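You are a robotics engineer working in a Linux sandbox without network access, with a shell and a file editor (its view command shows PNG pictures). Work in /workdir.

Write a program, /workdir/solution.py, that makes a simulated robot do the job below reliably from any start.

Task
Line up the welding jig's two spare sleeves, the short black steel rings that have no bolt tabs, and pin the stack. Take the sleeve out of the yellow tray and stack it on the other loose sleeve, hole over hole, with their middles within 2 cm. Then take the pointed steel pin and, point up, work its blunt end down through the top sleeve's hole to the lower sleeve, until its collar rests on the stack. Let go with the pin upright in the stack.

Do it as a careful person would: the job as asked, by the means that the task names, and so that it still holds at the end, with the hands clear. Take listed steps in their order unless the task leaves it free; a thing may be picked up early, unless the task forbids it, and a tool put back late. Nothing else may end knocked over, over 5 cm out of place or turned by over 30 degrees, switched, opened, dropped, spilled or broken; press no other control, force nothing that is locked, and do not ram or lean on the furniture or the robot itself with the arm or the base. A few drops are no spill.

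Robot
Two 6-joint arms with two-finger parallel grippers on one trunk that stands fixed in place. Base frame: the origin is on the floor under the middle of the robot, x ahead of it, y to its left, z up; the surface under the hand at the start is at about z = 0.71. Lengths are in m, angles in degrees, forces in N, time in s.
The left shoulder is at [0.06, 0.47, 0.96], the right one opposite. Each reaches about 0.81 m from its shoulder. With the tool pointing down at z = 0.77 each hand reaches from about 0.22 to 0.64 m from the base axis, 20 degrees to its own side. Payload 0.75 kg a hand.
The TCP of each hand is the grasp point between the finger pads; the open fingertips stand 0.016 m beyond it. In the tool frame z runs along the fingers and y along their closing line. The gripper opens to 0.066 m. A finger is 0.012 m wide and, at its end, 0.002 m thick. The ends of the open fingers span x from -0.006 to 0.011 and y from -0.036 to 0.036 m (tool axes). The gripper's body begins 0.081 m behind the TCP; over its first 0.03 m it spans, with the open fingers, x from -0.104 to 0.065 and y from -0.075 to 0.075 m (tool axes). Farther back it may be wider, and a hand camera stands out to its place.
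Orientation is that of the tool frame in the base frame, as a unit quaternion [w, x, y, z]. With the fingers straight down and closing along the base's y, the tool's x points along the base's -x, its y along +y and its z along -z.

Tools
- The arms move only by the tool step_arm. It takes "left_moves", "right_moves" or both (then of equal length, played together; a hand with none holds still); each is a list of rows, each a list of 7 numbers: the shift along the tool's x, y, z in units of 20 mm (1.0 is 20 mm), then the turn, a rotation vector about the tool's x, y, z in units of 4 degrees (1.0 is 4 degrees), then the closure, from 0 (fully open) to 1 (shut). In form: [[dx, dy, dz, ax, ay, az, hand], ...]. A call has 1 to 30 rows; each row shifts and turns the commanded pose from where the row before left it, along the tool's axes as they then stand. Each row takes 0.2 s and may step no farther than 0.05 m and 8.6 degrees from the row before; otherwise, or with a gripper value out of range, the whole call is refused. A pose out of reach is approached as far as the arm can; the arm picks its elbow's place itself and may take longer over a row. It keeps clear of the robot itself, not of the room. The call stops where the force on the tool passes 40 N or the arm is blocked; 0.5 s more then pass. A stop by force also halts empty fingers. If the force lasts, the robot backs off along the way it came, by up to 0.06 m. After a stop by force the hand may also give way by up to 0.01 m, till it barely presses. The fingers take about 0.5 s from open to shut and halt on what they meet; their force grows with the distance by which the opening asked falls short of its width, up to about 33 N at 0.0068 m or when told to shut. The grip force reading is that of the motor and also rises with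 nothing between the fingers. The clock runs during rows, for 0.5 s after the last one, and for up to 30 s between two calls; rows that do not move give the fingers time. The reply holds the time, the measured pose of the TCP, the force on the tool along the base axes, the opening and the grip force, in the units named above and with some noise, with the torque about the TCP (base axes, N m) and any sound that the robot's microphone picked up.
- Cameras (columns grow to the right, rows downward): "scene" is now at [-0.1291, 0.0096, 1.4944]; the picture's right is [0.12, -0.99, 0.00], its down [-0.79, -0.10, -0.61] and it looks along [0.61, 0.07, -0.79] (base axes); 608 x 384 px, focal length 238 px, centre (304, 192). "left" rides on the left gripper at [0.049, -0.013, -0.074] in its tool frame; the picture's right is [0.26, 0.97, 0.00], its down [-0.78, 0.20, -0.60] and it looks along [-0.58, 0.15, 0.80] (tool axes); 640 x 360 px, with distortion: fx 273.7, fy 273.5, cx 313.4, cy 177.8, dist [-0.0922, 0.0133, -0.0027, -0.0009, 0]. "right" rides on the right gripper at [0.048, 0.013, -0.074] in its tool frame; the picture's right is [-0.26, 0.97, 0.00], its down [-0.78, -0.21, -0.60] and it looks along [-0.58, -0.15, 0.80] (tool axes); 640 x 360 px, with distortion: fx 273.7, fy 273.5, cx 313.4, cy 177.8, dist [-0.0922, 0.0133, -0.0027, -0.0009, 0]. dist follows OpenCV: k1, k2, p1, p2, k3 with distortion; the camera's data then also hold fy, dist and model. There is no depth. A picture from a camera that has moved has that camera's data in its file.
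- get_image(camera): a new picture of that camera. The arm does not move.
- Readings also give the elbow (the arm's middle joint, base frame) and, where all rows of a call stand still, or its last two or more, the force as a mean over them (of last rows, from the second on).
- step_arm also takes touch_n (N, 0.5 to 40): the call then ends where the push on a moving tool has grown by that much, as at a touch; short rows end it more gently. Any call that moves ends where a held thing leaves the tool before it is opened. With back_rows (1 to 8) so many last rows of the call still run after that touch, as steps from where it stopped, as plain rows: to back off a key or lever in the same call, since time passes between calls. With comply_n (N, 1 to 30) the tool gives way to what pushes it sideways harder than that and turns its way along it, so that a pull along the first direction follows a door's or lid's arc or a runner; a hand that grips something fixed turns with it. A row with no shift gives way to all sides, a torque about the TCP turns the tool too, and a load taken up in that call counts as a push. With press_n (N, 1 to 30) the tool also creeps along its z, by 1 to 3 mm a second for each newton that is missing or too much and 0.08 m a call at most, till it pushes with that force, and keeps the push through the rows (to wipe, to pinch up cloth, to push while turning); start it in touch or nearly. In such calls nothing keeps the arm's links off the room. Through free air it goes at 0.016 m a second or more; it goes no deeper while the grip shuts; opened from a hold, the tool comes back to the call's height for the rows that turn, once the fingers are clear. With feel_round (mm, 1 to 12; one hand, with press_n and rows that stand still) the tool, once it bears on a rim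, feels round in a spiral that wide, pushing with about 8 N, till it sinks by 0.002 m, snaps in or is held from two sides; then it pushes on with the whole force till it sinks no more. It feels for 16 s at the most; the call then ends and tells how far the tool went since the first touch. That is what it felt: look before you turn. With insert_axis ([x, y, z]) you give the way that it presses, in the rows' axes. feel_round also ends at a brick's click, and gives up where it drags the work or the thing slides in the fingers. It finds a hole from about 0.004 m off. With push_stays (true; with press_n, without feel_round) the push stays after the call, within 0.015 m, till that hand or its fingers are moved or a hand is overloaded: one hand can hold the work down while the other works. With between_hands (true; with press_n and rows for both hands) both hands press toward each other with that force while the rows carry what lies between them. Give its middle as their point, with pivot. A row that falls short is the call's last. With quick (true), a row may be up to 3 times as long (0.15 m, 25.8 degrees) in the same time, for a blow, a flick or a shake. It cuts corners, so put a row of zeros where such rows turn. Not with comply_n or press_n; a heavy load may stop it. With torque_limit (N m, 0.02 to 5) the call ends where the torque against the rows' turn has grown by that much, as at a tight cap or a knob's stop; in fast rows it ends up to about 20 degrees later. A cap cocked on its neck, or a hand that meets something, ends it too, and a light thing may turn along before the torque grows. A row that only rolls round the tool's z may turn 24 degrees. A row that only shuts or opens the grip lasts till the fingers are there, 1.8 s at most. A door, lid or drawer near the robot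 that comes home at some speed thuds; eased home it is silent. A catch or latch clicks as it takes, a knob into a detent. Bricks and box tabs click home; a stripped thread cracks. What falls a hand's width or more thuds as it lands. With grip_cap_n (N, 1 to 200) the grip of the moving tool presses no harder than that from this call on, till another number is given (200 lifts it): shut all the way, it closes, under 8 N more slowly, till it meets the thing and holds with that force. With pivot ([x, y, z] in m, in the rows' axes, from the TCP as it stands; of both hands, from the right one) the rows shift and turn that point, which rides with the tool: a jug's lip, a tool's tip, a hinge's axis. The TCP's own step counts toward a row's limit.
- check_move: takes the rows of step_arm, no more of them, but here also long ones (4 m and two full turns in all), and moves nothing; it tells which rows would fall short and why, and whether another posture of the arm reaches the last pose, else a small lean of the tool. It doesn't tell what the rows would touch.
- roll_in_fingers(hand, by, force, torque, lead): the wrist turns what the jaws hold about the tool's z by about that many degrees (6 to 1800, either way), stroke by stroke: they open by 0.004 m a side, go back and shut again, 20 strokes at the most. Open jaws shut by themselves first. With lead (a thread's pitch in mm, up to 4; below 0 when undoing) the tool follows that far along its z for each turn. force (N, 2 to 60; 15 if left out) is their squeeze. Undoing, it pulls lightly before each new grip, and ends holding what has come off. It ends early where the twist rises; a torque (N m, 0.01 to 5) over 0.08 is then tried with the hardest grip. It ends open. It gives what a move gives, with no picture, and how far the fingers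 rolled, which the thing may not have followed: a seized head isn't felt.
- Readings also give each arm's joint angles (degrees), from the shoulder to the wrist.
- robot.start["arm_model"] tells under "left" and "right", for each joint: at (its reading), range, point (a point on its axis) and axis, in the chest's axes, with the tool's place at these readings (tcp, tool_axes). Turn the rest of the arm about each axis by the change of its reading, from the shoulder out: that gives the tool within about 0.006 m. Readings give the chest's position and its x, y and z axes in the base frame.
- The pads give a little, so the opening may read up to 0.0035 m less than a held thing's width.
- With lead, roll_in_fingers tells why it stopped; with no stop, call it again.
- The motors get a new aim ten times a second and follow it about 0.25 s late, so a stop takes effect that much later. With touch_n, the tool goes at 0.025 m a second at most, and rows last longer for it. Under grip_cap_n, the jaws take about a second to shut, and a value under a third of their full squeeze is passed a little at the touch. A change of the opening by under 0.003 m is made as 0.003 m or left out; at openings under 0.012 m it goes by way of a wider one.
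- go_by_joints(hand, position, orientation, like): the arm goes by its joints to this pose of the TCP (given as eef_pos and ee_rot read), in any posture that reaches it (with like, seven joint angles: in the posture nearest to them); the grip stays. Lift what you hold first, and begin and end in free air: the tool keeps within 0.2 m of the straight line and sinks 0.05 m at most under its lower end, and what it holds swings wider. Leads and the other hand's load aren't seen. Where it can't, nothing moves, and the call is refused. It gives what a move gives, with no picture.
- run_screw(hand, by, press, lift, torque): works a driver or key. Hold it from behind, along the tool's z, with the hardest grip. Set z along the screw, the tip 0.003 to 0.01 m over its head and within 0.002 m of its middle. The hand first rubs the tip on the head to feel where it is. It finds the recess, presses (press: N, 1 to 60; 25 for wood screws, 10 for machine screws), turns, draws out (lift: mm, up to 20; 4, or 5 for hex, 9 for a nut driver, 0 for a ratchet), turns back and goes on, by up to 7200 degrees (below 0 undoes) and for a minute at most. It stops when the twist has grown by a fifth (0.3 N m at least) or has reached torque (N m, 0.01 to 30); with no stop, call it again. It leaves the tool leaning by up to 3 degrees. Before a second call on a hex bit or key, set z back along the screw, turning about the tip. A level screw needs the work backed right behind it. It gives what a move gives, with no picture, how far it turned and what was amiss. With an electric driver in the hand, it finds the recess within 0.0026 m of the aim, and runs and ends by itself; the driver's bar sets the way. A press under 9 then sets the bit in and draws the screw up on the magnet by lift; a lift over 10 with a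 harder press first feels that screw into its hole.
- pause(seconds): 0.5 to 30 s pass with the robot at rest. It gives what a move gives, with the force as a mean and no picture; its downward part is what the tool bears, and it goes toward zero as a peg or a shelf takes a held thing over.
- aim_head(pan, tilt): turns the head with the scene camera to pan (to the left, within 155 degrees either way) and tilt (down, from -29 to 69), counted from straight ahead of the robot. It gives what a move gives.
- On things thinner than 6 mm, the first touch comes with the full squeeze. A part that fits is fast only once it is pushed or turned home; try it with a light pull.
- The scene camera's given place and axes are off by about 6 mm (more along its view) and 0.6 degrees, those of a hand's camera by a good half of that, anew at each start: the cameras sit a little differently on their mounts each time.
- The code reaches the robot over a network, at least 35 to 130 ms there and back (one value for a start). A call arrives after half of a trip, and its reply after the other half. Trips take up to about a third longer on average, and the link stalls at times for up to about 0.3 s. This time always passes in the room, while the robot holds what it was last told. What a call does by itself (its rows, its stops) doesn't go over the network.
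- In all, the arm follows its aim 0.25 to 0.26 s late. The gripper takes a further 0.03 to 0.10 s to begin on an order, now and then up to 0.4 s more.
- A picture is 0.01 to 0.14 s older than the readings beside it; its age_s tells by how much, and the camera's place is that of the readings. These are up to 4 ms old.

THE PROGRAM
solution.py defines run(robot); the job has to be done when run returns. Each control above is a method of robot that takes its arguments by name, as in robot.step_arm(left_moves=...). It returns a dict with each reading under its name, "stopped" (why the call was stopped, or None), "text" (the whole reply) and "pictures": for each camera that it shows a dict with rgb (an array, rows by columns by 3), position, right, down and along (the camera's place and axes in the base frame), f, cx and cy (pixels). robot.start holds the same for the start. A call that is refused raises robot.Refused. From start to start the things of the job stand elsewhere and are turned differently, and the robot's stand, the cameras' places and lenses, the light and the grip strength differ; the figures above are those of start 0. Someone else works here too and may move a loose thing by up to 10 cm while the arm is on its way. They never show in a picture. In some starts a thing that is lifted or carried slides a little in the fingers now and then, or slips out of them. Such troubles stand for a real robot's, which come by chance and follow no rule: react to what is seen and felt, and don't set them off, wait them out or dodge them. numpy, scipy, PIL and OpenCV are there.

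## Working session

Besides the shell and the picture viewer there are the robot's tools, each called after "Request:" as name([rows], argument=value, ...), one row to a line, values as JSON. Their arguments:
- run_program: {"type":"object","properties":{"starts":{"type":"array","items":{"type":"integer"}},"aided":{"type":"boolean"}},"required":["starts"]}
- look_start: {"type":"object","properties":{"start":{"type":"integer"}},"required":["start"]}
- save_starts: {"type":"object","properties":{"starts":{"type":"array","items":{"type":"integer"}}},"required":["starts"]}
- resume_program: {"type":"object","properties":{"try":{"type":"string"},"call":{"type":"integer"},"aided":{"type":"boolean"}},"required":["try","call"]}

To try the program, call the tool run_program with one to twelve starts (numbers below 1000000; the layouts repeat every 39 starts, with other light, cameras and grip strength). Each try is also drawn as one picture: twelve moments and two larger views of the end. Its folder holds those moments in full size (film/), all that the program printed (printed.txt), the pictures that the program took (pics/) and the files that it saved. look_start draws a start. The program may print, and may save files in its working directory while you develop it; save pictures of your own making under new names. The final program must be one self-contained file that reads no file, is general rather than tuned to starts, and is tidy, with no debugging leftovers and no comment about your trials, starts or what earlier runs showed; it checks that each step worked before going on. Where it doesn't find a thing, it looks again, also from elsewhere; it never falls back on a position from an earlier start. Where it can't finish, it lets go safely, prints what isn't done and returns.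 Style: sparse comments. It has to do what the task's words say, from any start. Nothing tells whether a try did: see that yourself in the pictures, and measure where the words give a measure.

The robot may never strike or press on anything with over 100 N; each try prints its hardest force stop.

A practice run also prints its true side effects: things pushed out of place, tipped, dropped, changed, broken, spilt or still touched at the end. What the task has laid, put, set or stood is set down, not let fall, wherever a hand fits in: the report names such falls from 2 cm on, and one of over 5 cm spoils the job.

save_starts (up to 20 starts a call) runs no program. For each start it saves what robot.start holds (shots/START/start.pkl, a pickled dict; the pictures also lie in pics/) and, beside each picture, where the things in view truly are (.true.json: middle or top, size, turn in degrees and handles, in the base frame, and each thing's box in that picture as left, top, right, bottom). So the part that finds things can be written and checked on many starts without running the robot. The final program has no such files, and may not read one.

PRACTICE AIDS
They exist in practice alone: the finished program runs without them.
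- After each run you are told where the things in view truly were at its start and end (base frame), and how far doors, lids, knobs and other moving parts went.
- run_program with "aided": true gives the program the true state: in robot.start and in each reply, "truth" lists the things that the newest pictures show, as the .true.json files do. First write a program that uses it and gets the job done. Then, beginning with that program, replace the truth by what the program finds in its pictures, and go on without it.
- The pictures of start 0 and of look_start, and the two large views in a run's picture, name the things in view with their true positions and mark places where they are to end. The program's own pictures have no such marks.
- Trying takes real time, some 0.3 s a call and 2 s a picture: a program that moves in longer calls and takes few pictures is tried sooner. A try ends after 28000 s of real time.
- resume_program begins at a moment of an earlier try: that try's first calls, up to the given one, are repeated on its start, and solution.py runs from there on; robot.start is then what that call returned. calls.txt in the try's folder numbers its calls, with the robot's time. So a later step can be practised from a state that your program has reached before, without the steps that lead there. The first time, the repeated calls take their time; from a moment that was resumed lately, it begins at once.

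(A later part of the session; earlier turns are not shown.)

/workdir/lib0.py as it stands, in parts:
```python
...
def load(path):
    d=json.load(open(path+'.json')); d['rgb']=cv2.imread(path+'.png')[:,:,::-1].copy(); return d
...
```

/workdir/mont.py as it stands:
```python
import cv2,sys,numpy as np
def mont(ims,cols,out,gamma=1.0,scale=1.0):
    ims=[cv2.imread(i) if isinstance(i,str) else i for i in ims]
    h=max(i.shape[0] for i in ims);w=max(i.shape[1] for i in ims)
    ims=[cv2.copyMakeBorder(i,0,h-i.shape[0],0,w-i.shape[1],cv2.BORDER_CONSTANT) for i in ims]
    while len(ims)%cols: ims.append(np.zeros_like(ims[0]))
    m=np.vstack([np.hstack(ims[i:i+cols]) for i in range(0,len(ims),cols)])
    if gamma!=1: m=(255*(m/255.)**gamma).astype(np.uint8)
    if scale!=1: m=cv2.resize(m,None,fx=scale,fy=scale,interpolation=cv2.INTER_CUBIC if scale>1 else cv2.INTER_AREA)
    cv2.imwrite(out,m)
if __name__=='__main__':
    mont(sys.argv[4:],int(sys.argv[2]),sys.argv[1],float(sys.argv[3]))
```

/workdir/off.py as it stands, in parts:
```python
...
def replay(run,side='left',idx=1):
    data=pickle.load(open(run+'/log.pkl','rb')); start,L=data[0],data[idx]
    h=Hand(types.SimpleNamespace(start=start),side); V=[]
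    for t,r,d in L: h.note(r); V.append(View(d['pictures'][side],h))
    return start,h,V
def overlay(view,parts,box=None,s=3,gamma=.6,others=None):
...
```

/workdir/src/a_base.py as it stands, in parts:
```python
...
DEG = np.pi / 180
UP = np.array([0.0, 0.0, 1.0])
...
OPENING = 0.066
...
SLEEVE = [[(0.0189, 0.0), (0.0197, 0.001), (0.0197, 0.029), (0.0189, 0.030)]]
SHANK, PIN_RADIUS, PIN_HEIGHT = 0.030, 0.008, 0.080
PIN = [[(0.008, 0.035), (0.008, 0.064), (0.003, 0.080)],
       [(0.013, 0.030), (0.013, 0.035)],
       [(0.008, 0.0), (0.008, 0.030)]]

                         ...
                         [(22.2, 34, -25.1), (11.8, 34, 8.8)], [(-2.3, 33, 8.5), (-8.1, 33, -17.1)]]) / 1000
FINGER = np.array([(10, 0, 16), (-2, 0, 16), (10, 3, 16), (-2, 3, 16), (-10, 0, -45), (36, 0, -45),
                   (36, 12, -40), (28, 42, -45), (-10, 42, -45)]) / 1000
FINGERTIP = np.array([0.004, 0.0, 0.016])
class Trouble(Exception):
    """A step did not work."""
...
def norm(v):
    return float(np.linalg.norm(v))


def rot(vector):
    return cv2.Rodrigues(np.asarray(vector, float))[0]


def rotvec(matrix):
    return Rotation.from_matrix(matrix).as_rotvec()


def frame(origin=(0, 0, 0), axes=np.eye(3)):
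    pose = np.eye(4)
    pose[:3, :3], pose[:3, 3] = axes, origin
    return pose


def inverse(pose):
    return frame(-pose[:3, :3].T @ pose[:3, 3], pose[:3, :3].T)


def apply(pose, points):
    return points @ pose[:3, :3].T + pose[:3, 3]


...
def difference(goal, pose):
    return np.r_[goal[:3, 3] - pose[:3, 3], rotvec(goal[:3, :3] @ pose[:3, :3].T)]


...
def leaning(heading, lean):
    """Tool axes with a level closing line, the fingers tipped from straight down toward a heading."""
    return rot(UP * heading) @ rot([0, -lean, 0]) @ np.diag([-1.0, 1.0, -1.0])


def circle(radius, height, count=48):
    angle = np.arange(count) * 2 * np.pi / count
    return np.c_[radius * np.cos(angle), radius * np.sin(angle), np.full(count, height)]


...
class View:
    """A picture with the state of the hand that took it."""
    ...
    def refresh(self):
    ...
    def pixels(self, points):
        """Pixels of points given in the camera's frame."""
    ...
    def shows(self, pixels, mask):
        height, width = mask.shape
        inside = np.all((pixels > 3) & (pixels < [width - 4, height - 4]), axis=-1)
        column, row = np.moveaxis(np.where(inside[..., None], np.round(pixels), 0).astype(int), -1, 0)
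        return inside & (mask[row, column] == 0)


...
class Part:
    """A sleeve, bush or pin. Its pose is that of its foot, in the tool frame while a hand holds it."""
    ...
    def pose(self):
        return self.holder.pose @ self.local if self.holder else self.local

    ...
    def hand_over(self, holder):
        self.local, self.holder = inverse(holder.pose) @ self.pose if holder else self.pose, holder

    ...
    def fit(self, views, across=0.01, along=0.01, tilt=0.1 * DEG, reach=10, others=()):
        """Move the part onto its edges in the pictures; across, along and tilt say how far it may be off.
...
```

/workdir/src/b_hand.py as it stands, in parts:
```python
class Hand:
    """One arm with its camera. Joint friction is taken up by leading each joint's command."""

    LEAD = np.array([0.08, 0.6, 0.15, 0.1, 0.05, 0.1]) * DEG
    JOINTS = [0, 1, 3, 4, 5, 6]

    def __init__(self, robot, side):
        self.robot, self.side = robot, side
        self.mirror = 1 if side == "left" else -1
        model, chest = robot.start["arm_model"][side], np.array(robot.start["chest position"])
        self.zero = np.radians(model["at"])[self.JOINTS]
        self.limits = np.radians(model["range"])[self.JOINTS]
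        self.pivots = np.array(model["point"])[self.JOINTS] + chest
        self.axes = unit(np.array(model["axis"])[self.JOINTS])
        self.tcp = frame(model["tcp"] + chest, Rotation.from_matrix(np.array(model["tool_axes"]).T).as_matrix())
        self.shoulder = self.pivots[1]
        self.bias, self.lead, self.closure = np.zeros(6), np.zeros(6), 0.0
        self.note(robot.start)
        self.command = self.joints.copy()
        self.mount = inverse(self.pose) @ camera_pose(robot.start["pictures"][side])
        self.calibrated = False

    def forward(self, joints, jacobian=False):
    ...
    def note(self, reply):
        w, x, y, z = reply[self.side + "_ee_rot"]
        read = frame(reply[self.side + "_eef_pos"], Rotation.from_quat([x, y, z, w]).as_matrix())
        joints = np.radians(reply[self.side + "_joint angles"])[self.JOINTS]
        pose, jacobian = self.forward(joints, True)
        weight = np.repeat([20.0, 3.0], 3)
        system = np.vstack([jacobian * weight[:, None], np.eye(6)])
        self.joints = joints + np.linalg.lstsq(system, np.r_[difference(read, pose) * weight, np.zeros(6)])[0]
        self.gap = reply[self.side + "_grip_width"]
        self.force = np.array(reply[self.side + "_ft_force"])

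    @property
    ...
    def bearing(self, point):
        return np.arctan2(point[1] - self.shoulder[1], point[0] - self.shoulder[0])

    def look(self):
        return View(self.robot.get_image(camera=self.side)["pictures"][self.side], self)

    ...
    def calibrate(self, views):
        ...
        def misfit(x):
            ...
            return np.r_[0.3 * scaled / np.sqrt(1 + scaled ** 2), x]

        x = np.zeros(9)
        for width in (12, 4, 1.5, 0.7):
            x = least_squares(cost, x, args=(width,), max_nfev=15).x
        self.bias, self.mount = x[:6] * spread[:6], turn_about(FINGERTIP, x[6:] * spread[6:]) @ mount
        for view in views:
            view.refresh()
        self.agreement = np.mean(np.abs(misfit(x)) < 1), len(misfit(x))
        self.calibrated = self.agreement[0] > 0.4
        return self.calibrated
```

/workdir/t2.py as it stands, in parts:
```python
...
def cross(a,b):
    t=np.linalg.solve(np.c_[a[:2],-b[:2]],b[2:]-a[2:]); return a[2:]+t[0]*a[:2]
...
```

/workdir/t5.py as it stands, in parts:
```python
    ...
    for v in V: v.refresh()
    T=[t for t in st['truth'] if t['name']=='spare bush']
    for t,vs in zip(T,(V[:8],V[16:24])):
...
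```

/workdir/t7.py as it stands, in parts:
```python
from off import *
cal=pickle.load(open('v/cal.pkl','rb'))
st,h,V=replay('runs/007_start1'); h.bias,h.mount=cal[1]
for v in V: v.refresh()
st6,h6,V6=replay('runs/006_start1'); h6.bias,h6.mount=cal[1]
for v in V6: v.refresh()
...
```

View /workdir/v/a.png

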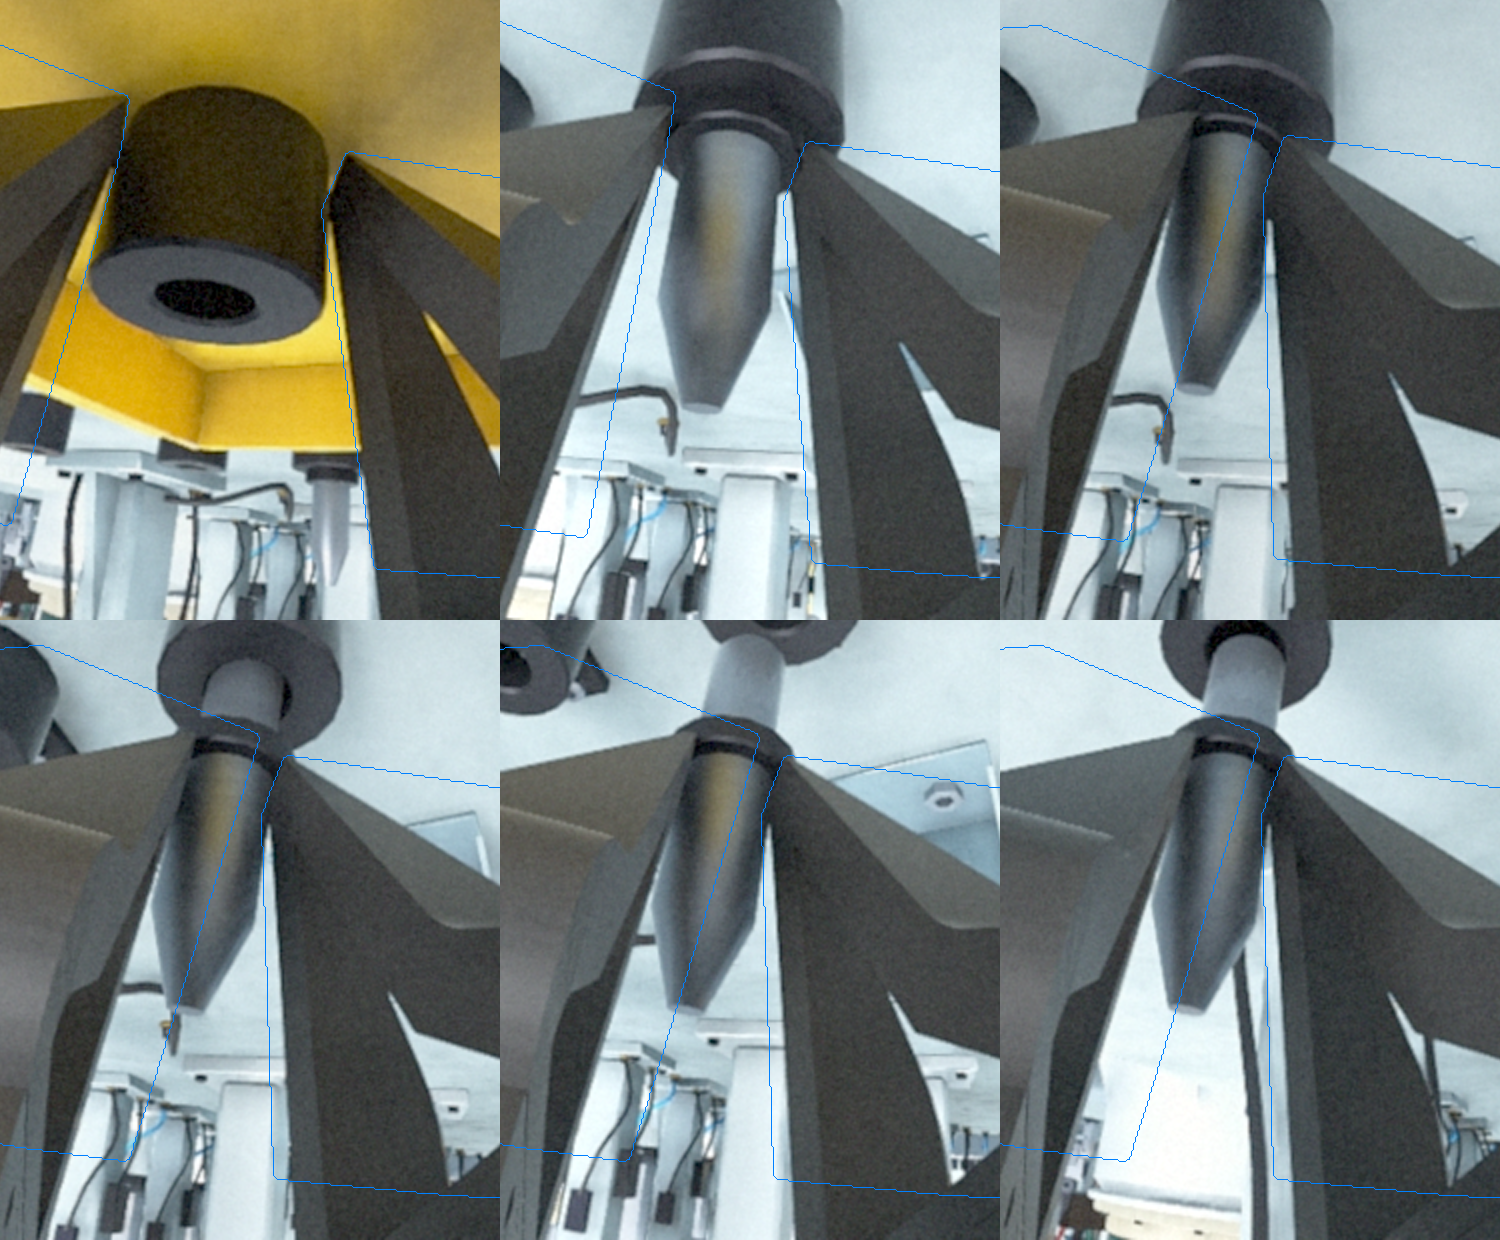

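```bash
cd /workdir; python3 - <<'E'
s=open('src/a_base.py').read()
s=s.replace('''(-10, 0, -45), (36, 0, -45),
                   (36, 12, -40), (28, 42, -45), (-10, 42, -45)])''','''(-8, 0, -15), (-10, 4, -45),
                   (34, 16, -42), (28, 42, -45), (-22, 8, -60), (-22, 42, -60)])''')
open('src/a_base.py','w').write(s)
E
cat > t8.py <<'E'
from off import *
cal=pickle.load(open('v/cal.pkl','rb'))
st,h,V=replay('runs/007_start1'); h.bias,h.mount=cal[1]
for v in V: v.refresh()
mont([overlay(V[i],[],(100,50,540,360),1) for i in (0,1,8,9,12,15)],3,'v/a.png')
st6,h6,V6=replay('runs/006_start1'); h6.bias,h6.mount=cal[1]
for v in V6: v.refresh()
def setp(x):
    rh,hh,rt,ht,rc,hc,rs,ch=x/1000
    PIN[0][:]=[(rh,hc),(rh,hh),(rt,ht)]; PIN[1][:]=[(rc,.030),(rc,hc)]; PIN[2][:]=[(rs-ch,0),(rs,ch),(rs,.03)]
x=np.array([8.6,64,2.9,79.7,12.5,35,8,.5]); setp(x)
c=np.array([.53,.18,.71]); b=Part(SLEEVE,frame(c)); p=Part(PIN,frame(c))
b.fit(V6[8:16],reach=25,others=[p]);b.fit([V[8]],reach=10,others=[Part(PIN,b.pose)])
p=Part(PIN,b.pose.copy())
ims=[overlay(V[8],[p,b],(250,0,400,270),4)]
h.joints=V[9].joints; p.hand_over(h)
for i in (12,13,14,15,16):
    print(p.fit([V[i]],tilt=.05), p.local[:3,3]*1e3, p.local[:3,2]*57.3,(p.local[:3,3]+.05*p.local[:3,2])*1e3)
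    if i in (13,15): ims+=[overlay(V[i],[p],(250,0,400,270),4)]
mont(ims,3,'v/b.png')
E
python3 t8.py
```

```text
0.8970588235294118 [13.56  2.04 55.23] [-22.95  -2.46 -52.44] [-6.47 -0.11  9.47]
0.8740740740740741 [13.48  1.98 55.23] [-22.81  -2.41 -52.51] [-6.42 -0.12  9.41]
0.8592592592592593 [13.35  2.12 55.21] [-22.56  -2.52 -52.61] [-6.34 -0.08  9.31]
0.8161764705882353 [13.27  2.   55.22] [-22.41  -2.42 -52.68] [-6.29 -0.11  9.26]
0.8529411764705882 [13.24  2.   55.24] [-22.39  -2.42 -52.69] [-6.29 -0.11  9.26]
```

View /workdir/v/a.png

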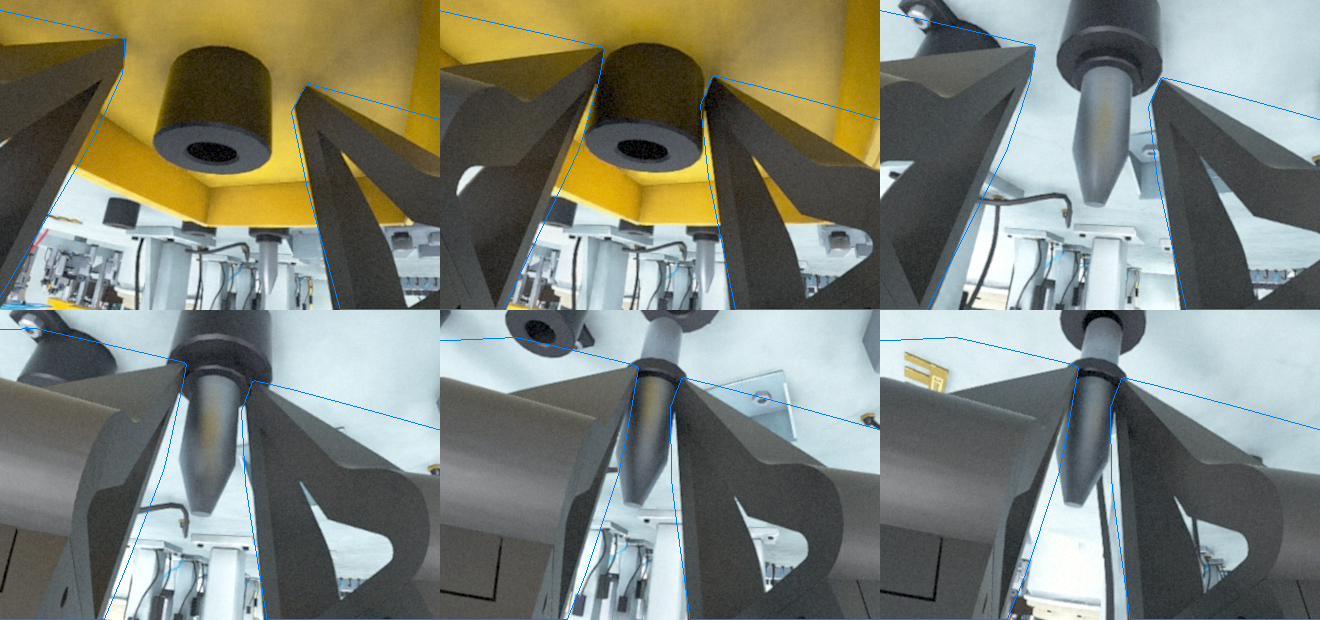

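View /workdir/v/b.png

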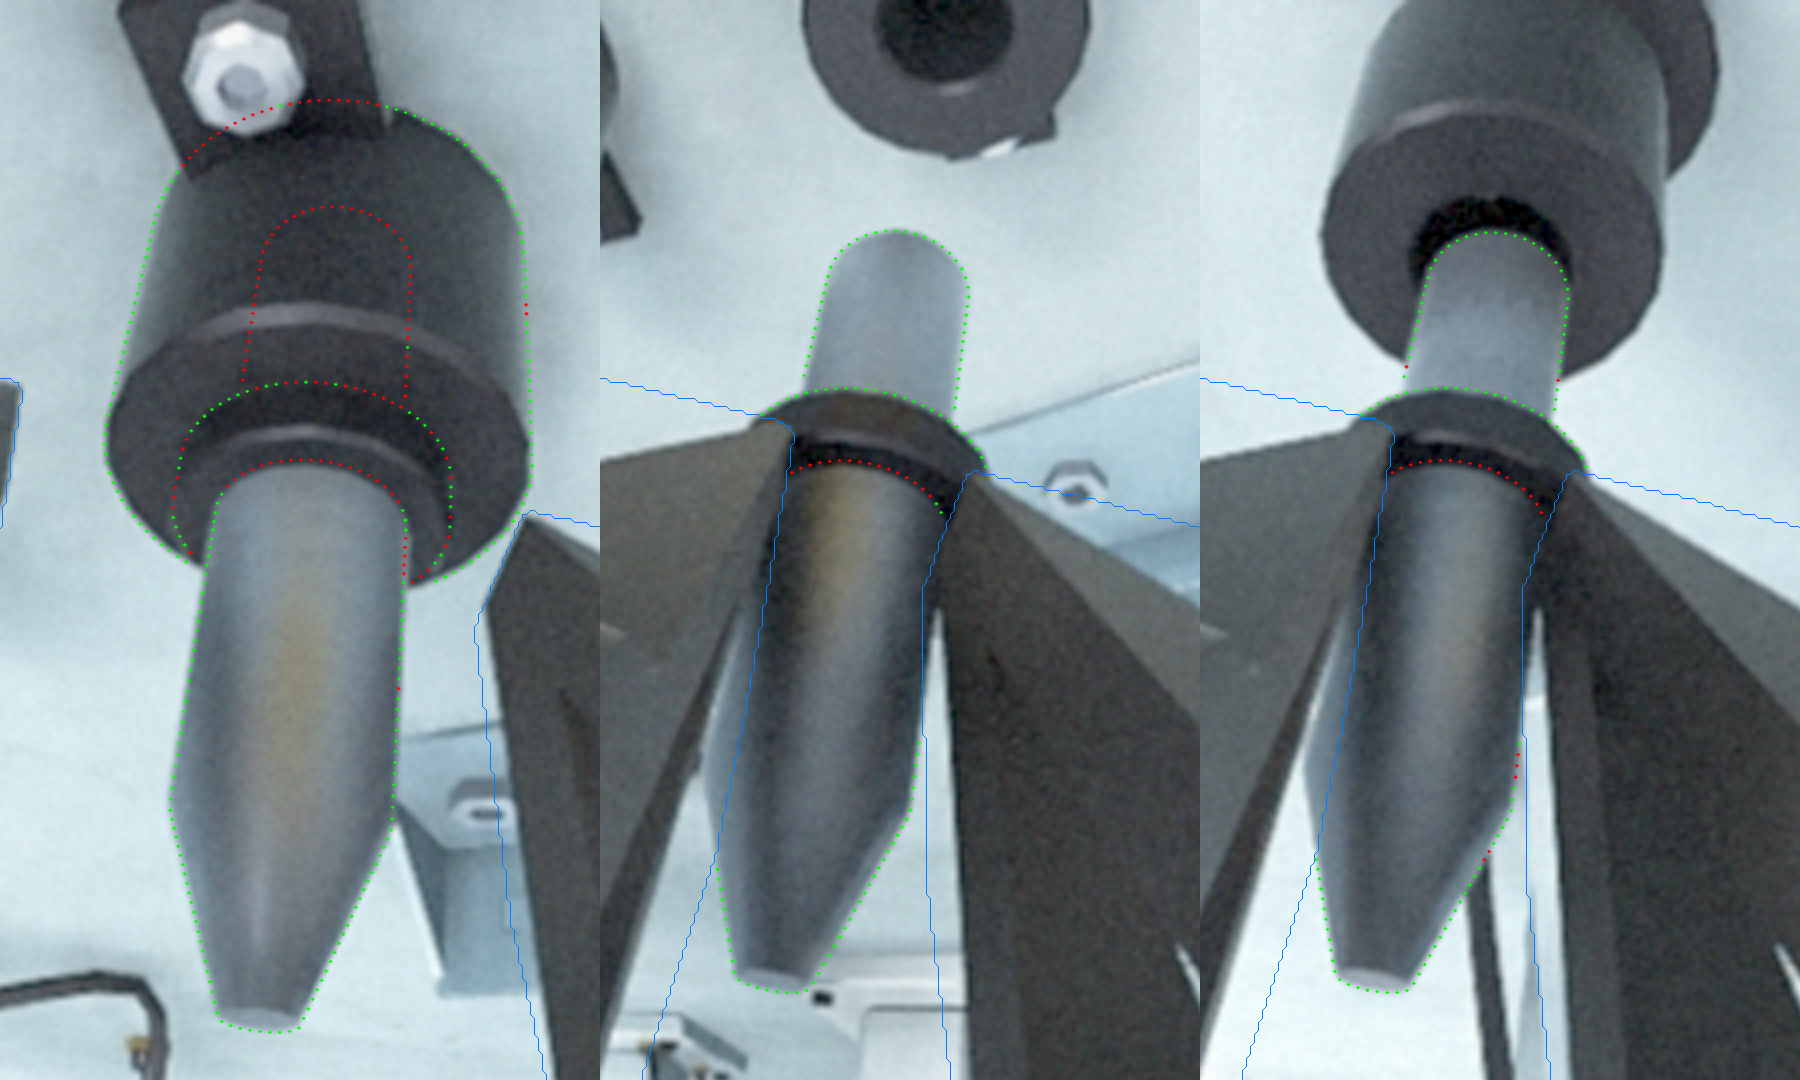

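```bash
cd /workdir; python3 - <<'E'
s=open('src/a_base.py').read()
s=s.replace('''PIN = [[(0.008, 0.035), (0.008, 0.064), (0.003, 0.080)],
       [(0.013, 0.030), (0.013, 0.035)],
       [(0.008, 0.0), (0.008, 0.030)]]''','''PIN = [[(0.0086, 0.0357), (0.0086, 0.064), (0.0029, 0.0797)],
       [(0.0125, 0.030), (0.0125, 0.0357)],
       [(0.0075, 0.0), (0.008, 0.0005), (0.008, 0.030)]]''')
open('src/a_base.py','w').write(s)
import pickle,json,glob,numpy as np
np.set_printoptions(suppress=True,precision=3,linewidth=200)
names={}
for n in range(39):
    st=pickle.load(open(f'shots/{n}/start.pkl','rb')); T={}
    for f in glob.glob(f'shots/{n}/pics/*.true.json'):
        for t in json.load(open(f))['things']: T[t['name'],tuple(t['centre'])]=t; names[t['name']]=(t['size'],t['centre'])
    S=sorted([k[1] for k in T if k[0]=='spare bush'],key=lambda c:-c[2]); P=[k[1] for k in T if k[0]=='locating pin']
    r=lambda c:np.hypot(c[0]-.06,c[1]-.47)
    print(n,[(c[:2],round(float(r(c)),2)) for c in S+P],'L',st['left_eef_pos'],'R',st['right_eef_pos'], round(float(np.hypot(*(np.array(S[-1])-P[0])[:2])),2) if P else '')
print(names); print(st['arm_model']['left'])
E
```

```text
Traceback (most recent call last):
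  File "<stdin>", line 14, in <module>
KeyError: 'size'
```

```bash
cd /workdir; python3 - <<'E'
import pickle,json,glob,numpy as np
np.set_printoptions(suppress=True,precision=3,linewidth=200)
names={}
for n in range(39):
    st=pickle.load(open(f'shots/{n}/start.pkl','rb')); T={}
    for f in glob.glob(f'shots/{n}/pics/*.true.json'):
        for t in json.load(open(f))['things']:
            if 'centre' in t: T[t['name'],tuple(t['centre'])]=t; names[t['name']]=(t.get('size'),t['centre'])
    S=sorted([k[1] for k in T if k[0]=='spare bush'],key=lambda c:-c[2]); P=[k[1] for k in T if k[0]=='locating pin']
    r=lambda c:np.hypot(c[0]-.06,c[1]-.47)
    print(n,[(c[:2],round(float(r(c)),2)) for c in S+P],'L',np.round(st['left_eef_pos'],2),'R',np.round(st['right_eef_pos'],2), round(float(np.hypot(*(np.array(S[-1])-P[0])[:2])),2) if P and S else '')
print(names); print(st['arm_model']['left'])
E
```

```text
0 [((0.33, 0.23), 0.36), ((0.345, -0.086), 0.62), ((0.53, 0.18), 0.55)] L [0.42 0.23 0.92] R [ 0.4  -0.14  0.97] 0.32
1 [((0.33, 0.23), 0.36), ((0.498, 0.009), 0.64), ((0.53, 0.18), 0.55)] L [0.34 0.24 0.98] R [ 0.28 -0.05  1.01] 0.17
2 [((0.23, 0.18), 0.34), ((0.312, -0.146), 0.67), ((0.43, 0.13), 0.5)] L [0.37 0.2  1.  ] R [ 0.38 -0.16  0.95] 0.3
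3 [((0.28, 0.18), 0.36), ((0.379, 0.036), 0.54), ((0.48, 0.13), 0.54)] L [0.47 0.37 0.93] R [ 0.4  -0.11  0.96] 0.14
4 [((0.28, 0.18), 0.36), ((0.294, -0.003), 0.53), ((0.48, 0.13), 0.54)] L [0.4  0.32 0.94] R [ 0.29 -0.03  0.9 ] 0.23
5 [((0.28, 0.23), 0.33), ((0.423, -0.058), 0.64), ((0.48, 0.18), 0.51)] L [0.38 0.31 0.93] R [ 0.34 -0.08  1.  ] 0.24
6 [((0.33, 0.13), 0.43), ((0.46, -0.107), 0.7), ((0.53, 0.08), 0.61)] L [0.39 0.14 0.97] R [ 0.39 -0.15  0.96] 0.2
7 [((0.33, 0.23), 0.36), ((0.481, -0.022), 0.65), ((0.53, 0.18), 0.55)] L [0.48 0.31 0.96] R [ 0.29 -0.04  0.96] 0.21
8 [((0.28, 0.18), 0.36), ((0.295, -0.057), 0.58), ((0.48, 0.13), 0.54)] L [0.37 0.2  1.01] R [ 0.34 -0.1   1.  ] 0.26
9 [((0.38, 0.28), 0.37), ((0.432, -0.01), 0.61), ((0.58, 0.23), 0.57)] L [0.4  0.27 0.95] R [ 0.29 -0.02  0.93] 0.28
10 [((0.23, 0.18), 0.34), ((0.333, -0.088), 0.62), ((0.43, 0.13), 0.5)] L [0.37 0.2  0.95] R [ 0.39 -0.16  0.93] 0.24
11 [((0.23, 0.18), 0.34), ((0.344, -0.012), 0.56), ((0.43, 0.13), 0.5)] L [0.36 0.3  0.98] R [ 0.29 -0.04  0.92] 0.17
12 [((0.23, 0.18), 0.34), ((0.332, -0.025), 0.56), ((0.43, 0.13), 0.5)] L [0.39 0.27 0.96] R [ 0.29 -0.05  1.  ] 0.18
13 [((0.23, 0.13), 0.38), ((0.228, -0.082), 0.58), ((0.43, 0.08), 0.54)] L [0.37 0.2  1.03] R [ 0.39 -0.15  0.97] 0.26
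14 [((0.28, 0.23), 0.33), ((0.36, -0.058), 0.61), ((0.48, 0.18), 0.51)] L [0.44 0.25 0.92] R [ 0.29 -0.03  0.95] 0.27
15 [((0.28, 0.23), 0.33), ((0.306, -0.03), 0.56), ((0.48, 0.18), 0.51)] L [0.38 0.36 0.99] R [ 0.29 -0.02  0.95] 0.27
16 [((0.33, 0.23), 0.36), ((0.434, -0.074), 0.66), ((0.53, 0.18), 0.55)] L [0.35 0.23 0.97] R [ 0.29 -0.05  0.9 ] 0.27
17 [((0.28, 0.23), 0.33), ((0.273, 0.044), 0.48), ((0.48, 0.18), 0.51)] L [0.37 0.35 0.95] R [ 0.29 -0.03  0.9 ] 0.25
18 [((0.33, 0.23), 0.36), ((0.31, 0.065), 0.48), ((0.53, 0.18), 0.55)] L [0.36 0.39 1.03] R [ 0.35 -0.05  0.98] 0.25
19 [((0.23, 0.18), 0.34), ((0.344, -0.161), 0.69), ((0.43, 0.13), 0.5)] L [0.38 0.18 1.  ] R [ 0.33 -0.12  0.98] 0.3
20 [((0.33, 0.18), 0.4), ((0.41, 0.067), 0.53), ((0.53, 0.13), 0.58)] L [0.34 0.29 1.02] R [ 0.34 -0.08  1.  ] 0.14
21 [((0.33, 0.23), 0.36), ((0.39, 0.034), 0.55), ((0.53, 0.18), 0.55)] L [0.35 0.23 1.02] R [ 0.35 -0.05  0.99] 0.2
22 [((0.33, 0.23), 0.36), ((0.334, 0.011), 0.53), ((0.53, 0.18), 0.55)] L [0.42 0.4  1.03] R [ 0.35 -0.06  0.98] 0.26
23 [((0.43, 0.23), 0.44), ((0.421, -0.059), 0.64), ((0.63, 0.18), 0.64)] L [0.44 0.32 1.02] R [ 0.29 -0.05  1.  ] 0.32
24 [((0.33, 0.23), 0.36), ((0.425, -0.087), 0.67), ((0.53, 0.18), 0.55)] L [0.36 0.21 1.01] R [ 0.28 -0.05  0.95] 0.29
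25 [((0.33, 0.18), 0.4), ((0.421, -0.009), 0.6), ((0.53, 0.13), 0.58)] L [0.41 0.24 0.95] R [ 0.28 -0.07  1.01] 0.18
26 [((0.28, 0.18), 0.36), ((0.428, -0.074), 0.66), ((0.48, 0.13), 0.54)] L [0.37 0.2  1.  ] R [ 0.33 -0.11  0.98] 0.21
27 [((0.23, 0.13), 0.38), ((0.343, -0.086), 0.62), ((0.43, 0.08), 0.54)] L [0.38 0.18 0.99] R [ 0.38 -0.18  1.  ] 0.19
28 [((0.28, 0.18), 0.36), ((0.338, -0.166), 0.69), ((0.48, 0.13), 0.54)] L [0.39 0.14 0.93] R [ 0.4  -0.14  0.94] 0.33
29 [((0.33, 0.23), 0.36), ((0.432, -0.066), 0.65), ((0.53, 0.18), 0.55)] L [0.41 0.26 1.02] R [ 0.39 -0.14  0.96] 0.26
30 [((0.38, 0.08), 0.5), ((0.364, -0.138), 0.68), ((0.58, 0.03), 0.68)] L [0.4  0.12 0.96] R [ 0.37 -0.2   0.97] 0.27
31 [((0.28, 0.13), 0.4), ((0.376, -0.005), 0.57), ((0.48, 0.08), 0.57)] L [0.45 0.33 0.96] R [ 0.34 -0.09  0.97] 0.13
32 [((0.33, 0.03), 0.52), ((0.378, -0.109), 0.66), ((0.53, -0.02), 0.68)] L [0.41 0.08 0.94] R [ 0.34 -0.24  1.01] 0.18
33 [((0.38, 0.28), 0.37), ((0.352, -0.008), 0.56), ((0.58, 0.23), 0.57)] L [0.37 0.27 0.96] R [ 0.41 -0.09  0.92] 0.33
34 [((0.28, 0.18), 0.36), ((0.418, -0.077), 0.65), ((0.48, 0.13), 0.54)] L [0.42 0.27 0.95] R [ 0.33 -0.13  1.  ] 0.22
35 [((0.33, 0.13), 0.43), ((0.326, -0.031), 0.57), ((0.53, 0.08), 0.61)] L [0.38 0.17 0.98] R [ 0.33 -0.13  0.99] 0.23
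36 [((0.38, 0.28), 0.37), ((0.507, -0.038), 0.68), ((0.58, 0.23), 0.57)] L [0.38 0.25 1.03] R [ 0.4  -0.1   0.94] 0.28
37 [((0.28, 0.13), 0.4), ((0.287, -0.068), 0.58), ((0.48, 0.08), 0.57)] L [0.41 0.24 0.97] R [ 0.33 -0.14  1.02] 0.24
38 [((0.28, 0.08), 0.45), ((0.331, -0.033), 0.57), ((0.48, 0.03), 0.61)] L [0.44 0.24 0.98] R [ 0.34 -0.1   0.98] 0.16
{'spare bush': ([0.04, 0.04, 0.03], [0.331, -0.033, 0.725]), 'locating pin': ([0.026, 0.026, 0.08], [0.48, 0.03, 0.75]), 'pin tray': ([0.152, 0.2, 0.035], [0.3, 0.08, 0.727]), 'shim': ([0.06, 0.04, 0.003], [0.45, -0.365, 0.711]), 'gusset bracket': ([0.08, 0.05, 0.036], [0.5, 0.59, 0.758]), 'front right hand clamp': (None, [0.723, -0.169, 1.195])}
{'at': [31.45, 17.67, 0.0, 80.93, -0.07, 82.1, 31.38], 'range': [[-175.0, 175.0], [-104.0, 70.0], [0.0, 0.0], [2.0, 178.0], [-175.0, 175.0], [-105.0, 126.0], [-175.0, 175.0]], 'point': [[0.06, 0.47, -0.0481], [0.06, 0.47, 0.0], [0.06, 0.47, 0.0], [0.1861, 0.3929, 0.2678], [0.3548, 0.2897, 0.2379], [0.4391, 0.2381, 0.2229], [0.4381, 0.2389, 0.1182]], 'axis': [[0.0, 0.0, -1.0], [0.5218, 0.8531, 0.0], [0.0, 0.0, 0.0], [0.5218, 0.8531, 0.0], [-0.8435, 0.5159, 0.1495], [0.5219, 0.853, 0.0012], [0.0097, -0.0074, 0.9999]], 'slides': [False, False, False, False, False, False, False], 'tcp': [0.4373, 0.2396, 0.0232], 'tool_axes': [[-1.0, 0.0006, 0.0089], [0.0007, 1.0, 0.0074], [-0.0089, 0.0074, -0.9999]]}
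```

```bash
cd /workdir; python3 - <<'E'
s=open('src/b_hand.py').read()
s=s.replace('''        self.bias, self.lead, self.closure = np.zeros(6), np.zeros(6), 0.0
''','''        self.bias, self.way, self.closure = np.zeros(6), np.zeros(6), 0.0
''')
s=s.replace('''        self.force = np.array(reply[self.side + "_ft_force"])
''','')
s=s.replace('''    def look(self):
''','''    def solve(self, pose):
        """True joint angles for a pose, with the elbow up and the wrist bent forward; None if out of reach."""
        wrist = apply(pose, -UP * self.wrist_length)
        if norm(wrist - self.shoulder) > self.REACH + 0.012:
            return None
        joints = np.array([-self.bearing(wrist), 0.5, 1.5, 0.0, 0.8, 0.0])
        joints[5] = wrap(joints[0] + np.arctan2(-pose[0, 1], pose[1, 1]))
        for _ in range(40):
            now, jacobian = self.forward(joints, True)
            error = difference(pose, now)
            if np.abs(error).max() < 1e-5:
                if joints[4] < 0:
                    joints[3:] = joints[3:] * [1, -1, 1] + [np.pi, 0, np.pi]
                joints = wrap(joints)
                return joints if np.all(np.abs(joints - self.limits.mean(1)) < np.ptp(self.limits, 1) / 2 - 0.1) else None
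            step = np.linalg.solve(jacobian.T @ jacobian + 1e-6 * np.eye(6), jacobian.T @ error)
            joints += step * min(1, 0.4 / np.abs(step).max())
        return None

    def rows(self, path):
        poses = [self.forward(joints) for joints in path]
        steps = [inverse(a) @ b for a, b in zip(poses, poses[1:])]
        return [[*(s[:3, 3] / 0.02).tolist(), *(rotvec(s[:3, :3]) / (4 * DEG)).tolist(), self.closure] for s in steps]

    def send(self, rows):
        for first in range(0, len(rows), 30):
            reply = self.robot.step_arm(**{self.side + "_moves": rows[first:first + 30]})
            self.note(reply)
            if reply["stopped"]:
                self.command, self.way = self.joints.copy(), np.zeros(6)
                raise Trouble(f"the {self.side} arm was stopped: {reply['stopped']}")

    def play(self, goals, pace=0.03):
        """Go by the joints through true joint angles, at most pace a row."""
        path, now = [self.command], self.joints + self.bias
        for goal in goals:
            way = np.where(np.abs(goal - now) > 0.01 * DEG, np.sign(goal - now), self.way)
            end = path[-1] + goal - now + (way - self.way) * self.LEAD
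            sizes = np.abs(self.rows(np.linspace(path[-1], end, 9)))
            count = 8 * max(norm_max(sizes[:, :3]) * 0.02 / pace, norm_max(sizes[:, 3:6]) * 4 / 7)
            path += list(np.linspace(path[-1], end, int(count) + 2)[1:])
            now, self.way = goal, way
        self.command = path[-1]
        self.send(self.rows(path + path[-1:]))

    def route(self, poses):
        goals = [self.solve(pose) for pose in poses]
        if any(goal is None for goal in goals):
            raise Trouble(f"a pose is out of the {self.side} arm's reach")
        return goals

    def go(self, *poses, pace=0.03):
        self.play(self.route(poses), pace)

    def accepts(self, poses):
        """Whether the robot finds the way through these poses clear of itself."""
        path = [self.command]
        for goal in self.route(poses):
            path += list(np.linspace(path[-1], goal - self.bias, 5)[1:])
        return "every row is in reach" in self.robot.check_move(**{self.side + "_moves": self.rows(path)})["text"]

    def correction(self, goal, point, tolerance):
        """The error of a point of the tool in tolerances, and a joint step that spares the shoulder a reversal."""
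        pose, jacobian = self.forward(self.joints + self.bias, True)
        jacobian[:3] += np.cross(jacobian[3:].T, pose[:3, :3] @ point).T
        error = difference(goal @ frame(point), pose @ frame(point)) / tolerance
        system, target = np.vstack([jacobian / tolerance[:, None], np.eye(6) / (3 * DEG)]), np.r_[error, np.zeros(6)]
        step = np.linalg.lstsq(system, target)[0]
        if step[1] * self.way[1] < 0:
            spared = np.linalg.lstsq(system * [1, 0, 1, 1, 1, 1], target)[0]
            if np.abs(system @ spared - target)[:6].max() < 0.8:
                step = spared
        return error, step

    def settle(self, goal, point, tolerance, rounds=12):
        """Work a point of the tool to within a tolerance of its goal, taking up the joints' friction."""
        stuck = np.zeros(6)
        for _ in range(rounds):
            error, step = self.correction(goal, point, tolerance)
            if np.abs(error).max() < 1:
                return True
            before, push = self.joints, np.sign(step) * (stuck * step > 0) * np.minimum(0.25 * self.LEAD, np.abs(step))
            self.play([self.joints + self.bias + step + push], 0.01)
            stuck = np.sign(step) * ((self.joints - before) * np.sign(step) < 0.3 * np.abs(step))
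        return False

    def grip(self, opening):
        self.closure = float(1 - opening / OPENING)
        self.send([[0.0] * 6 + [self.closure]] * 5)

    def look(self):
''')
s=s.replace('''    JOINTS = [0, 1, 3, 4, 5, 6]
''','''    JOINTS = [0, 1, 3, 4, 5, 6]
    REACH = 0.587
''')
s=s.replace('''        self.shoulder = self.pivots[1]
''','''        self.shoulder, self.wrist_length = self.pivots[1], norm(self.tcp[:3, 3] - self.pivots[4])
''')
s=s.replace('''        self.agreement = np.mean(np.abs(misfit(x)) < 1), len(misfit(x))
        self.calibrated = self.agreement[0] > 0.4
''','''        self.calibrated = np.sum(np.abs(misfit(x)) < 1.5) > 20 * len(views)
''')
open('src/b_hand.py','w').write(s)
s=open('src/a_base.py').read()
s=s.replace('''def rot(vector):''','''def norm_max(vectors):
    return np.linalg.norm(vectors, axis=-1).max()


def wrap(angle):
    return (angle + np.pi) % (2 * np.pi) - np.pi


def rot(vector):''')
open('src/a_base.py','w').write(s)
E
cat > t9.py <<'E'
from off import *
st=pickle.load(open('shots/1/start.pkl','rb')); h=Hand(types.SimpleNamespace(start=st),'left')
print(np.degrees(h.joints),np.degrees(h.solve(h.pose)),h.wrist_length)
h2=Hand(types.SimpleNamespace(start=st),'right');print(np.degrees(h2.joints),np.degrees(h2.solve(h2.pose)))
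S=[(.34,.32,.93,-25,-25),(.40,.22,.92,-5,-5),(.31,.16,.89,0,15),(.38,.10,.92,-45,-20),(.37,.06,.89,-45,18),(.31,.0,.92,-75,-5),(.25,.06,.92,-120,-10),(.29,.16,.89,-135,20),(.38,.27,.89,-100,20),(.32,.2,.93,-65,-30)]
xs=np.arange(.15,.70,.005);ys=np.arange(-.32,.42,.005)
G=np.stack(np.meshgrid(xs,ys,indexing='ij')+(np.full((len(xs),len(ys)),.725),),-1); cov=np.zeros(G.shape[:2])
for x,y,z,a,l in S:
    t=time.time(); q=h.solve(frame((x,y,z),leaning(a*DEG,l*DEG))); print(None if q is None else np.degrees(q),round(time.time()-t,4))
    if q is None: continue
    h.joints=q; v=View(st['pictures']['left'],h); c=apply(inverse(v.pose),G)
    ok=v.shows(v.pixels(c),v.fingers)&(c[...,2]>.05)&(np.linalg.norm(c,axis=-1)<.42)
    cov+=ok
im=cv2.applyColorMap((np.clip(cov,0,6)*42).astype(np.uint8),cv2.COLORMAP_JET)[::-1,::-1]
im=cv2.resize(im,None,fx=6,fy=6,interpolation=0)
import json
for n in range(39):
    for f in glob.glob(f'shots/{n}/pics/*.true.json'):
        for t in json.load(open(f))['things']:
            if t['name'] in('spare bush','locating pin'): cv2.circle(im,(int((ys[-1]-t['centre'][1])/.005*6),int((xs[-1]-t['centre'][0])/.005*6)),4,(255,255,255),-1)
cv2.imwrite('v/a.png',im)
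E
python3 t9.py
```

```text
[ 39.18   3.31 101.91  -0.03  75.47  39.03] [ 39.18   3.31 101.91  -0.03  75.47  39.03] 0.19981621555819745
[61.6  23.72 66.38  0.06 90.6  61.55] [61.6  23.72 66.38  0.06 90.6  61.55]
[ 27.52  13.84 100.97   1.07  90.21   2.25] 0.0013
[35.15 19.35 90.96  2.63 74.06 29.29] 0.0013
[ 57.4   10.76 111.58 -16.33  50.63  66.98] 0.0013
[ 48.65  46.21  47.     1.3  106.8    3.76] 0.0016
[53.99 25.02 89.92 -3.76 47.37 11.07] 0.001
[ 62.41  43.52  49.8   -1.1   91.6  -12.61] 0.0013
[ 68.59  26.06  80.69  -7.97  79.65 -49.57] 0.0014
[  43.25   13.5   108.7    23.07   60.51 -103.74] 0.0011
[ 21.81   9.58 114.48  24.3   54.24 -92.28] 0.0013
[ 50.04  26.49  82.75  -7.54  99.88 -14.36] 0.0018
```

View /workdir/v/a.png

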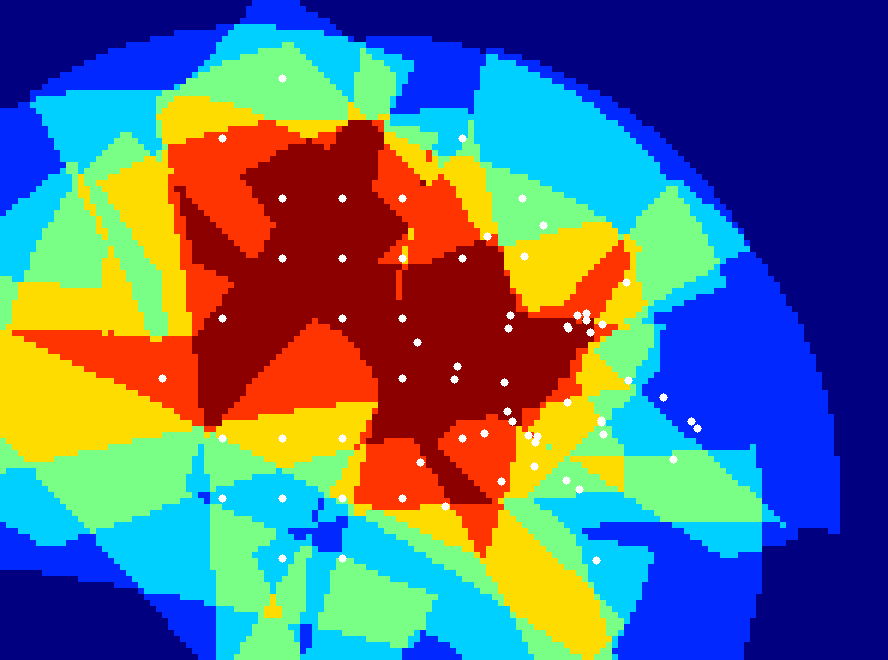

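```bash
cd /workdir; cat > t9.py <<'E'
from off import *
import json
st=pickle.load(open('shots/1/start.pkl','rb')); h=Hand(types.SimpleNamespace(start=st),'left')
xs=np.arange(.15,.70,.01);ys=np.arange(-.32,.42,.01)
G=np.stack(np.meshgrid(xs,ys,indexing='ij')+(np.full((len(xs),len(ys)),.725),),-1)
r=np.hypot(G[...,0]-.06,G[...,1]-.47); Wt=((G[...,0]>.19)&(G[...,0]<.66)&(r<.77)&(G[...,1]<.36)&(G[...,1]>-.26)).astype(float); Wt[r>.72]*=.5
rng=np.random.default_rng(0); C=[]
while len(C)<2500:
    x,y,z,a,l=rng.integers(24,43)/100,rng.integers(-10,36)/100,rng.integers(87,95)/100,rng.integers(-30,5)*5,rng.integers(-6,7)*5
    T=frame((x,y,z),leaning(a*DEG,l*DEG)); q=h.solve(T)
    if q is None or q[4]<25*DEG or q[4]>100*DEG or abs(q[3])>70*DEG or abs(q[5])>125*DEG or norm(apply(T,-UP*.2)-h.shoulder)>.57: continue
    body=apply(T,np.array([(a_,b_,c_) for a_ in(-.104,.065) for b_ in (-.075,.075) for c_ in (-.08,-.16)]))
    if body[:,2].min()<.89 or body[:,0].max()>.55: continue
    h.joints=q; v=View(st['pictures']['left'],h); c=apply(inverse(v.pose),G); d=np.linalg.norm(c,axis=-1)
    ok=v.shows(v.pixels(c),v.fingers)&(c[...,2]>.05)&(d<.42)
    ok=cv2.erode(ok.astype(np.uint8),np.ones((3,3),np.uint8))
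    C.append(((x,y,z,a,l),q,ok*np.clip((.5-d)/.2,0,1)))
K=np.array([c[2] for c in C]); Q=np.degrees([c[1] for c in C])
def score(I): 
    return (Wt*(1-np.exp(-K[I].sum(0)/1.5))).sum()/Wt.sum()+.0008*Q[I,3].std()+.0008*Q[I,4].std()+.0004*Q[I,5].std()
I=list(range(12))
for it in range(4):
    for k in range(12): I[k]=max(range(len(C)),key=lambda j:score(I[:k]+[j]+I[k+1:]))
print(score(I))
# order
import itertools
o=[min(I,key=lambda j:np.abs(Q[j]-[35,15,90,0,75,35]).max())]
while len(o)<12: o.append(min((j for j in I if j not in o),key=lambda j:np.abs(Q[j]-Q[o[-1]]).sum()))
for j in o: print(tuple(float(x) for x in C[j][0]),Q[j].round())
cov=(K[I]>0).sum(0)
im=cv2.applyColorMap((np.clip(cov,0,6)*42).astype(np.uint8),cv2.COLORMAP_JET)[::-1,::-1]
im=cv2.resize(im,None,fx=10,fy=10,interpolation=0)
for n in range(39):
    for f in glob.glob(f'shots/{n}/pics/*.true.json'):
        for t in json.load(open(f))['things']:
            if t['name'] in('spare bush','locating pin'): cv2.circle(im,(int((ys[-1]-t['centre'][1])*1000+5),int((xs[-1]-t['centre'][0])*1000+5)),4,(255,255,255),-1)
cv2.imwrite('v/a.png',im)
E
time python3 t9.py
```

```text
0.9346038383445437
(0.38, 0.17, 0.91, 0.0, -25.0) [37. 34. 73. 15. 94. 35.]
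(0.36, 0.15, 0.94, 10.0, -30.0) [37. 32. 72. 22. 97. 46.]
(0.24, 0.01, 0.87, -10.0, -15.0) [64. 39. 68. 12. 82. 51.]
(0.41, 0.14, 0.88, -60.0, -10.0) [ 44.  37.  70.  -3.  83. -15.]
(0.29, 0.03, 0.9, -110.0, -20.0) [ 68.  43.  56. -13.  95. -42.]
(0.37, 0.04, 0.88, -115.0, -15.0) [ 59.  47.  52. -12.  90. -55.]
(0.36, -0.03, 0.87, -120.0, 30.0) [ 50.  45.  62.  31.  66. -81.]
(0.37, 0.08, 0.87, -105.0, 30.0) [ 41.  27.  94.  36.  50. -85.]
(0.38, 0.31, 0.88, -150.0, -25.0) [ 39.   6. 124. -33.  46. -88.]
(0.39, 0.34, 0.91, -145.0, -25.0) [ 34.   1. 123. -31.  51. -92.]
(0.33, 0.27, 0.89, -110.0, -20.0) [ 47.  10. 114. -19.  67. -54.]
(0.42, 0.14, 0.91, -35.0, 30.0) [ 44.  14. 106.  -9.  30.  16.]
real	0m38.674s
user	0m36.414s
sys	0m1.950s
```

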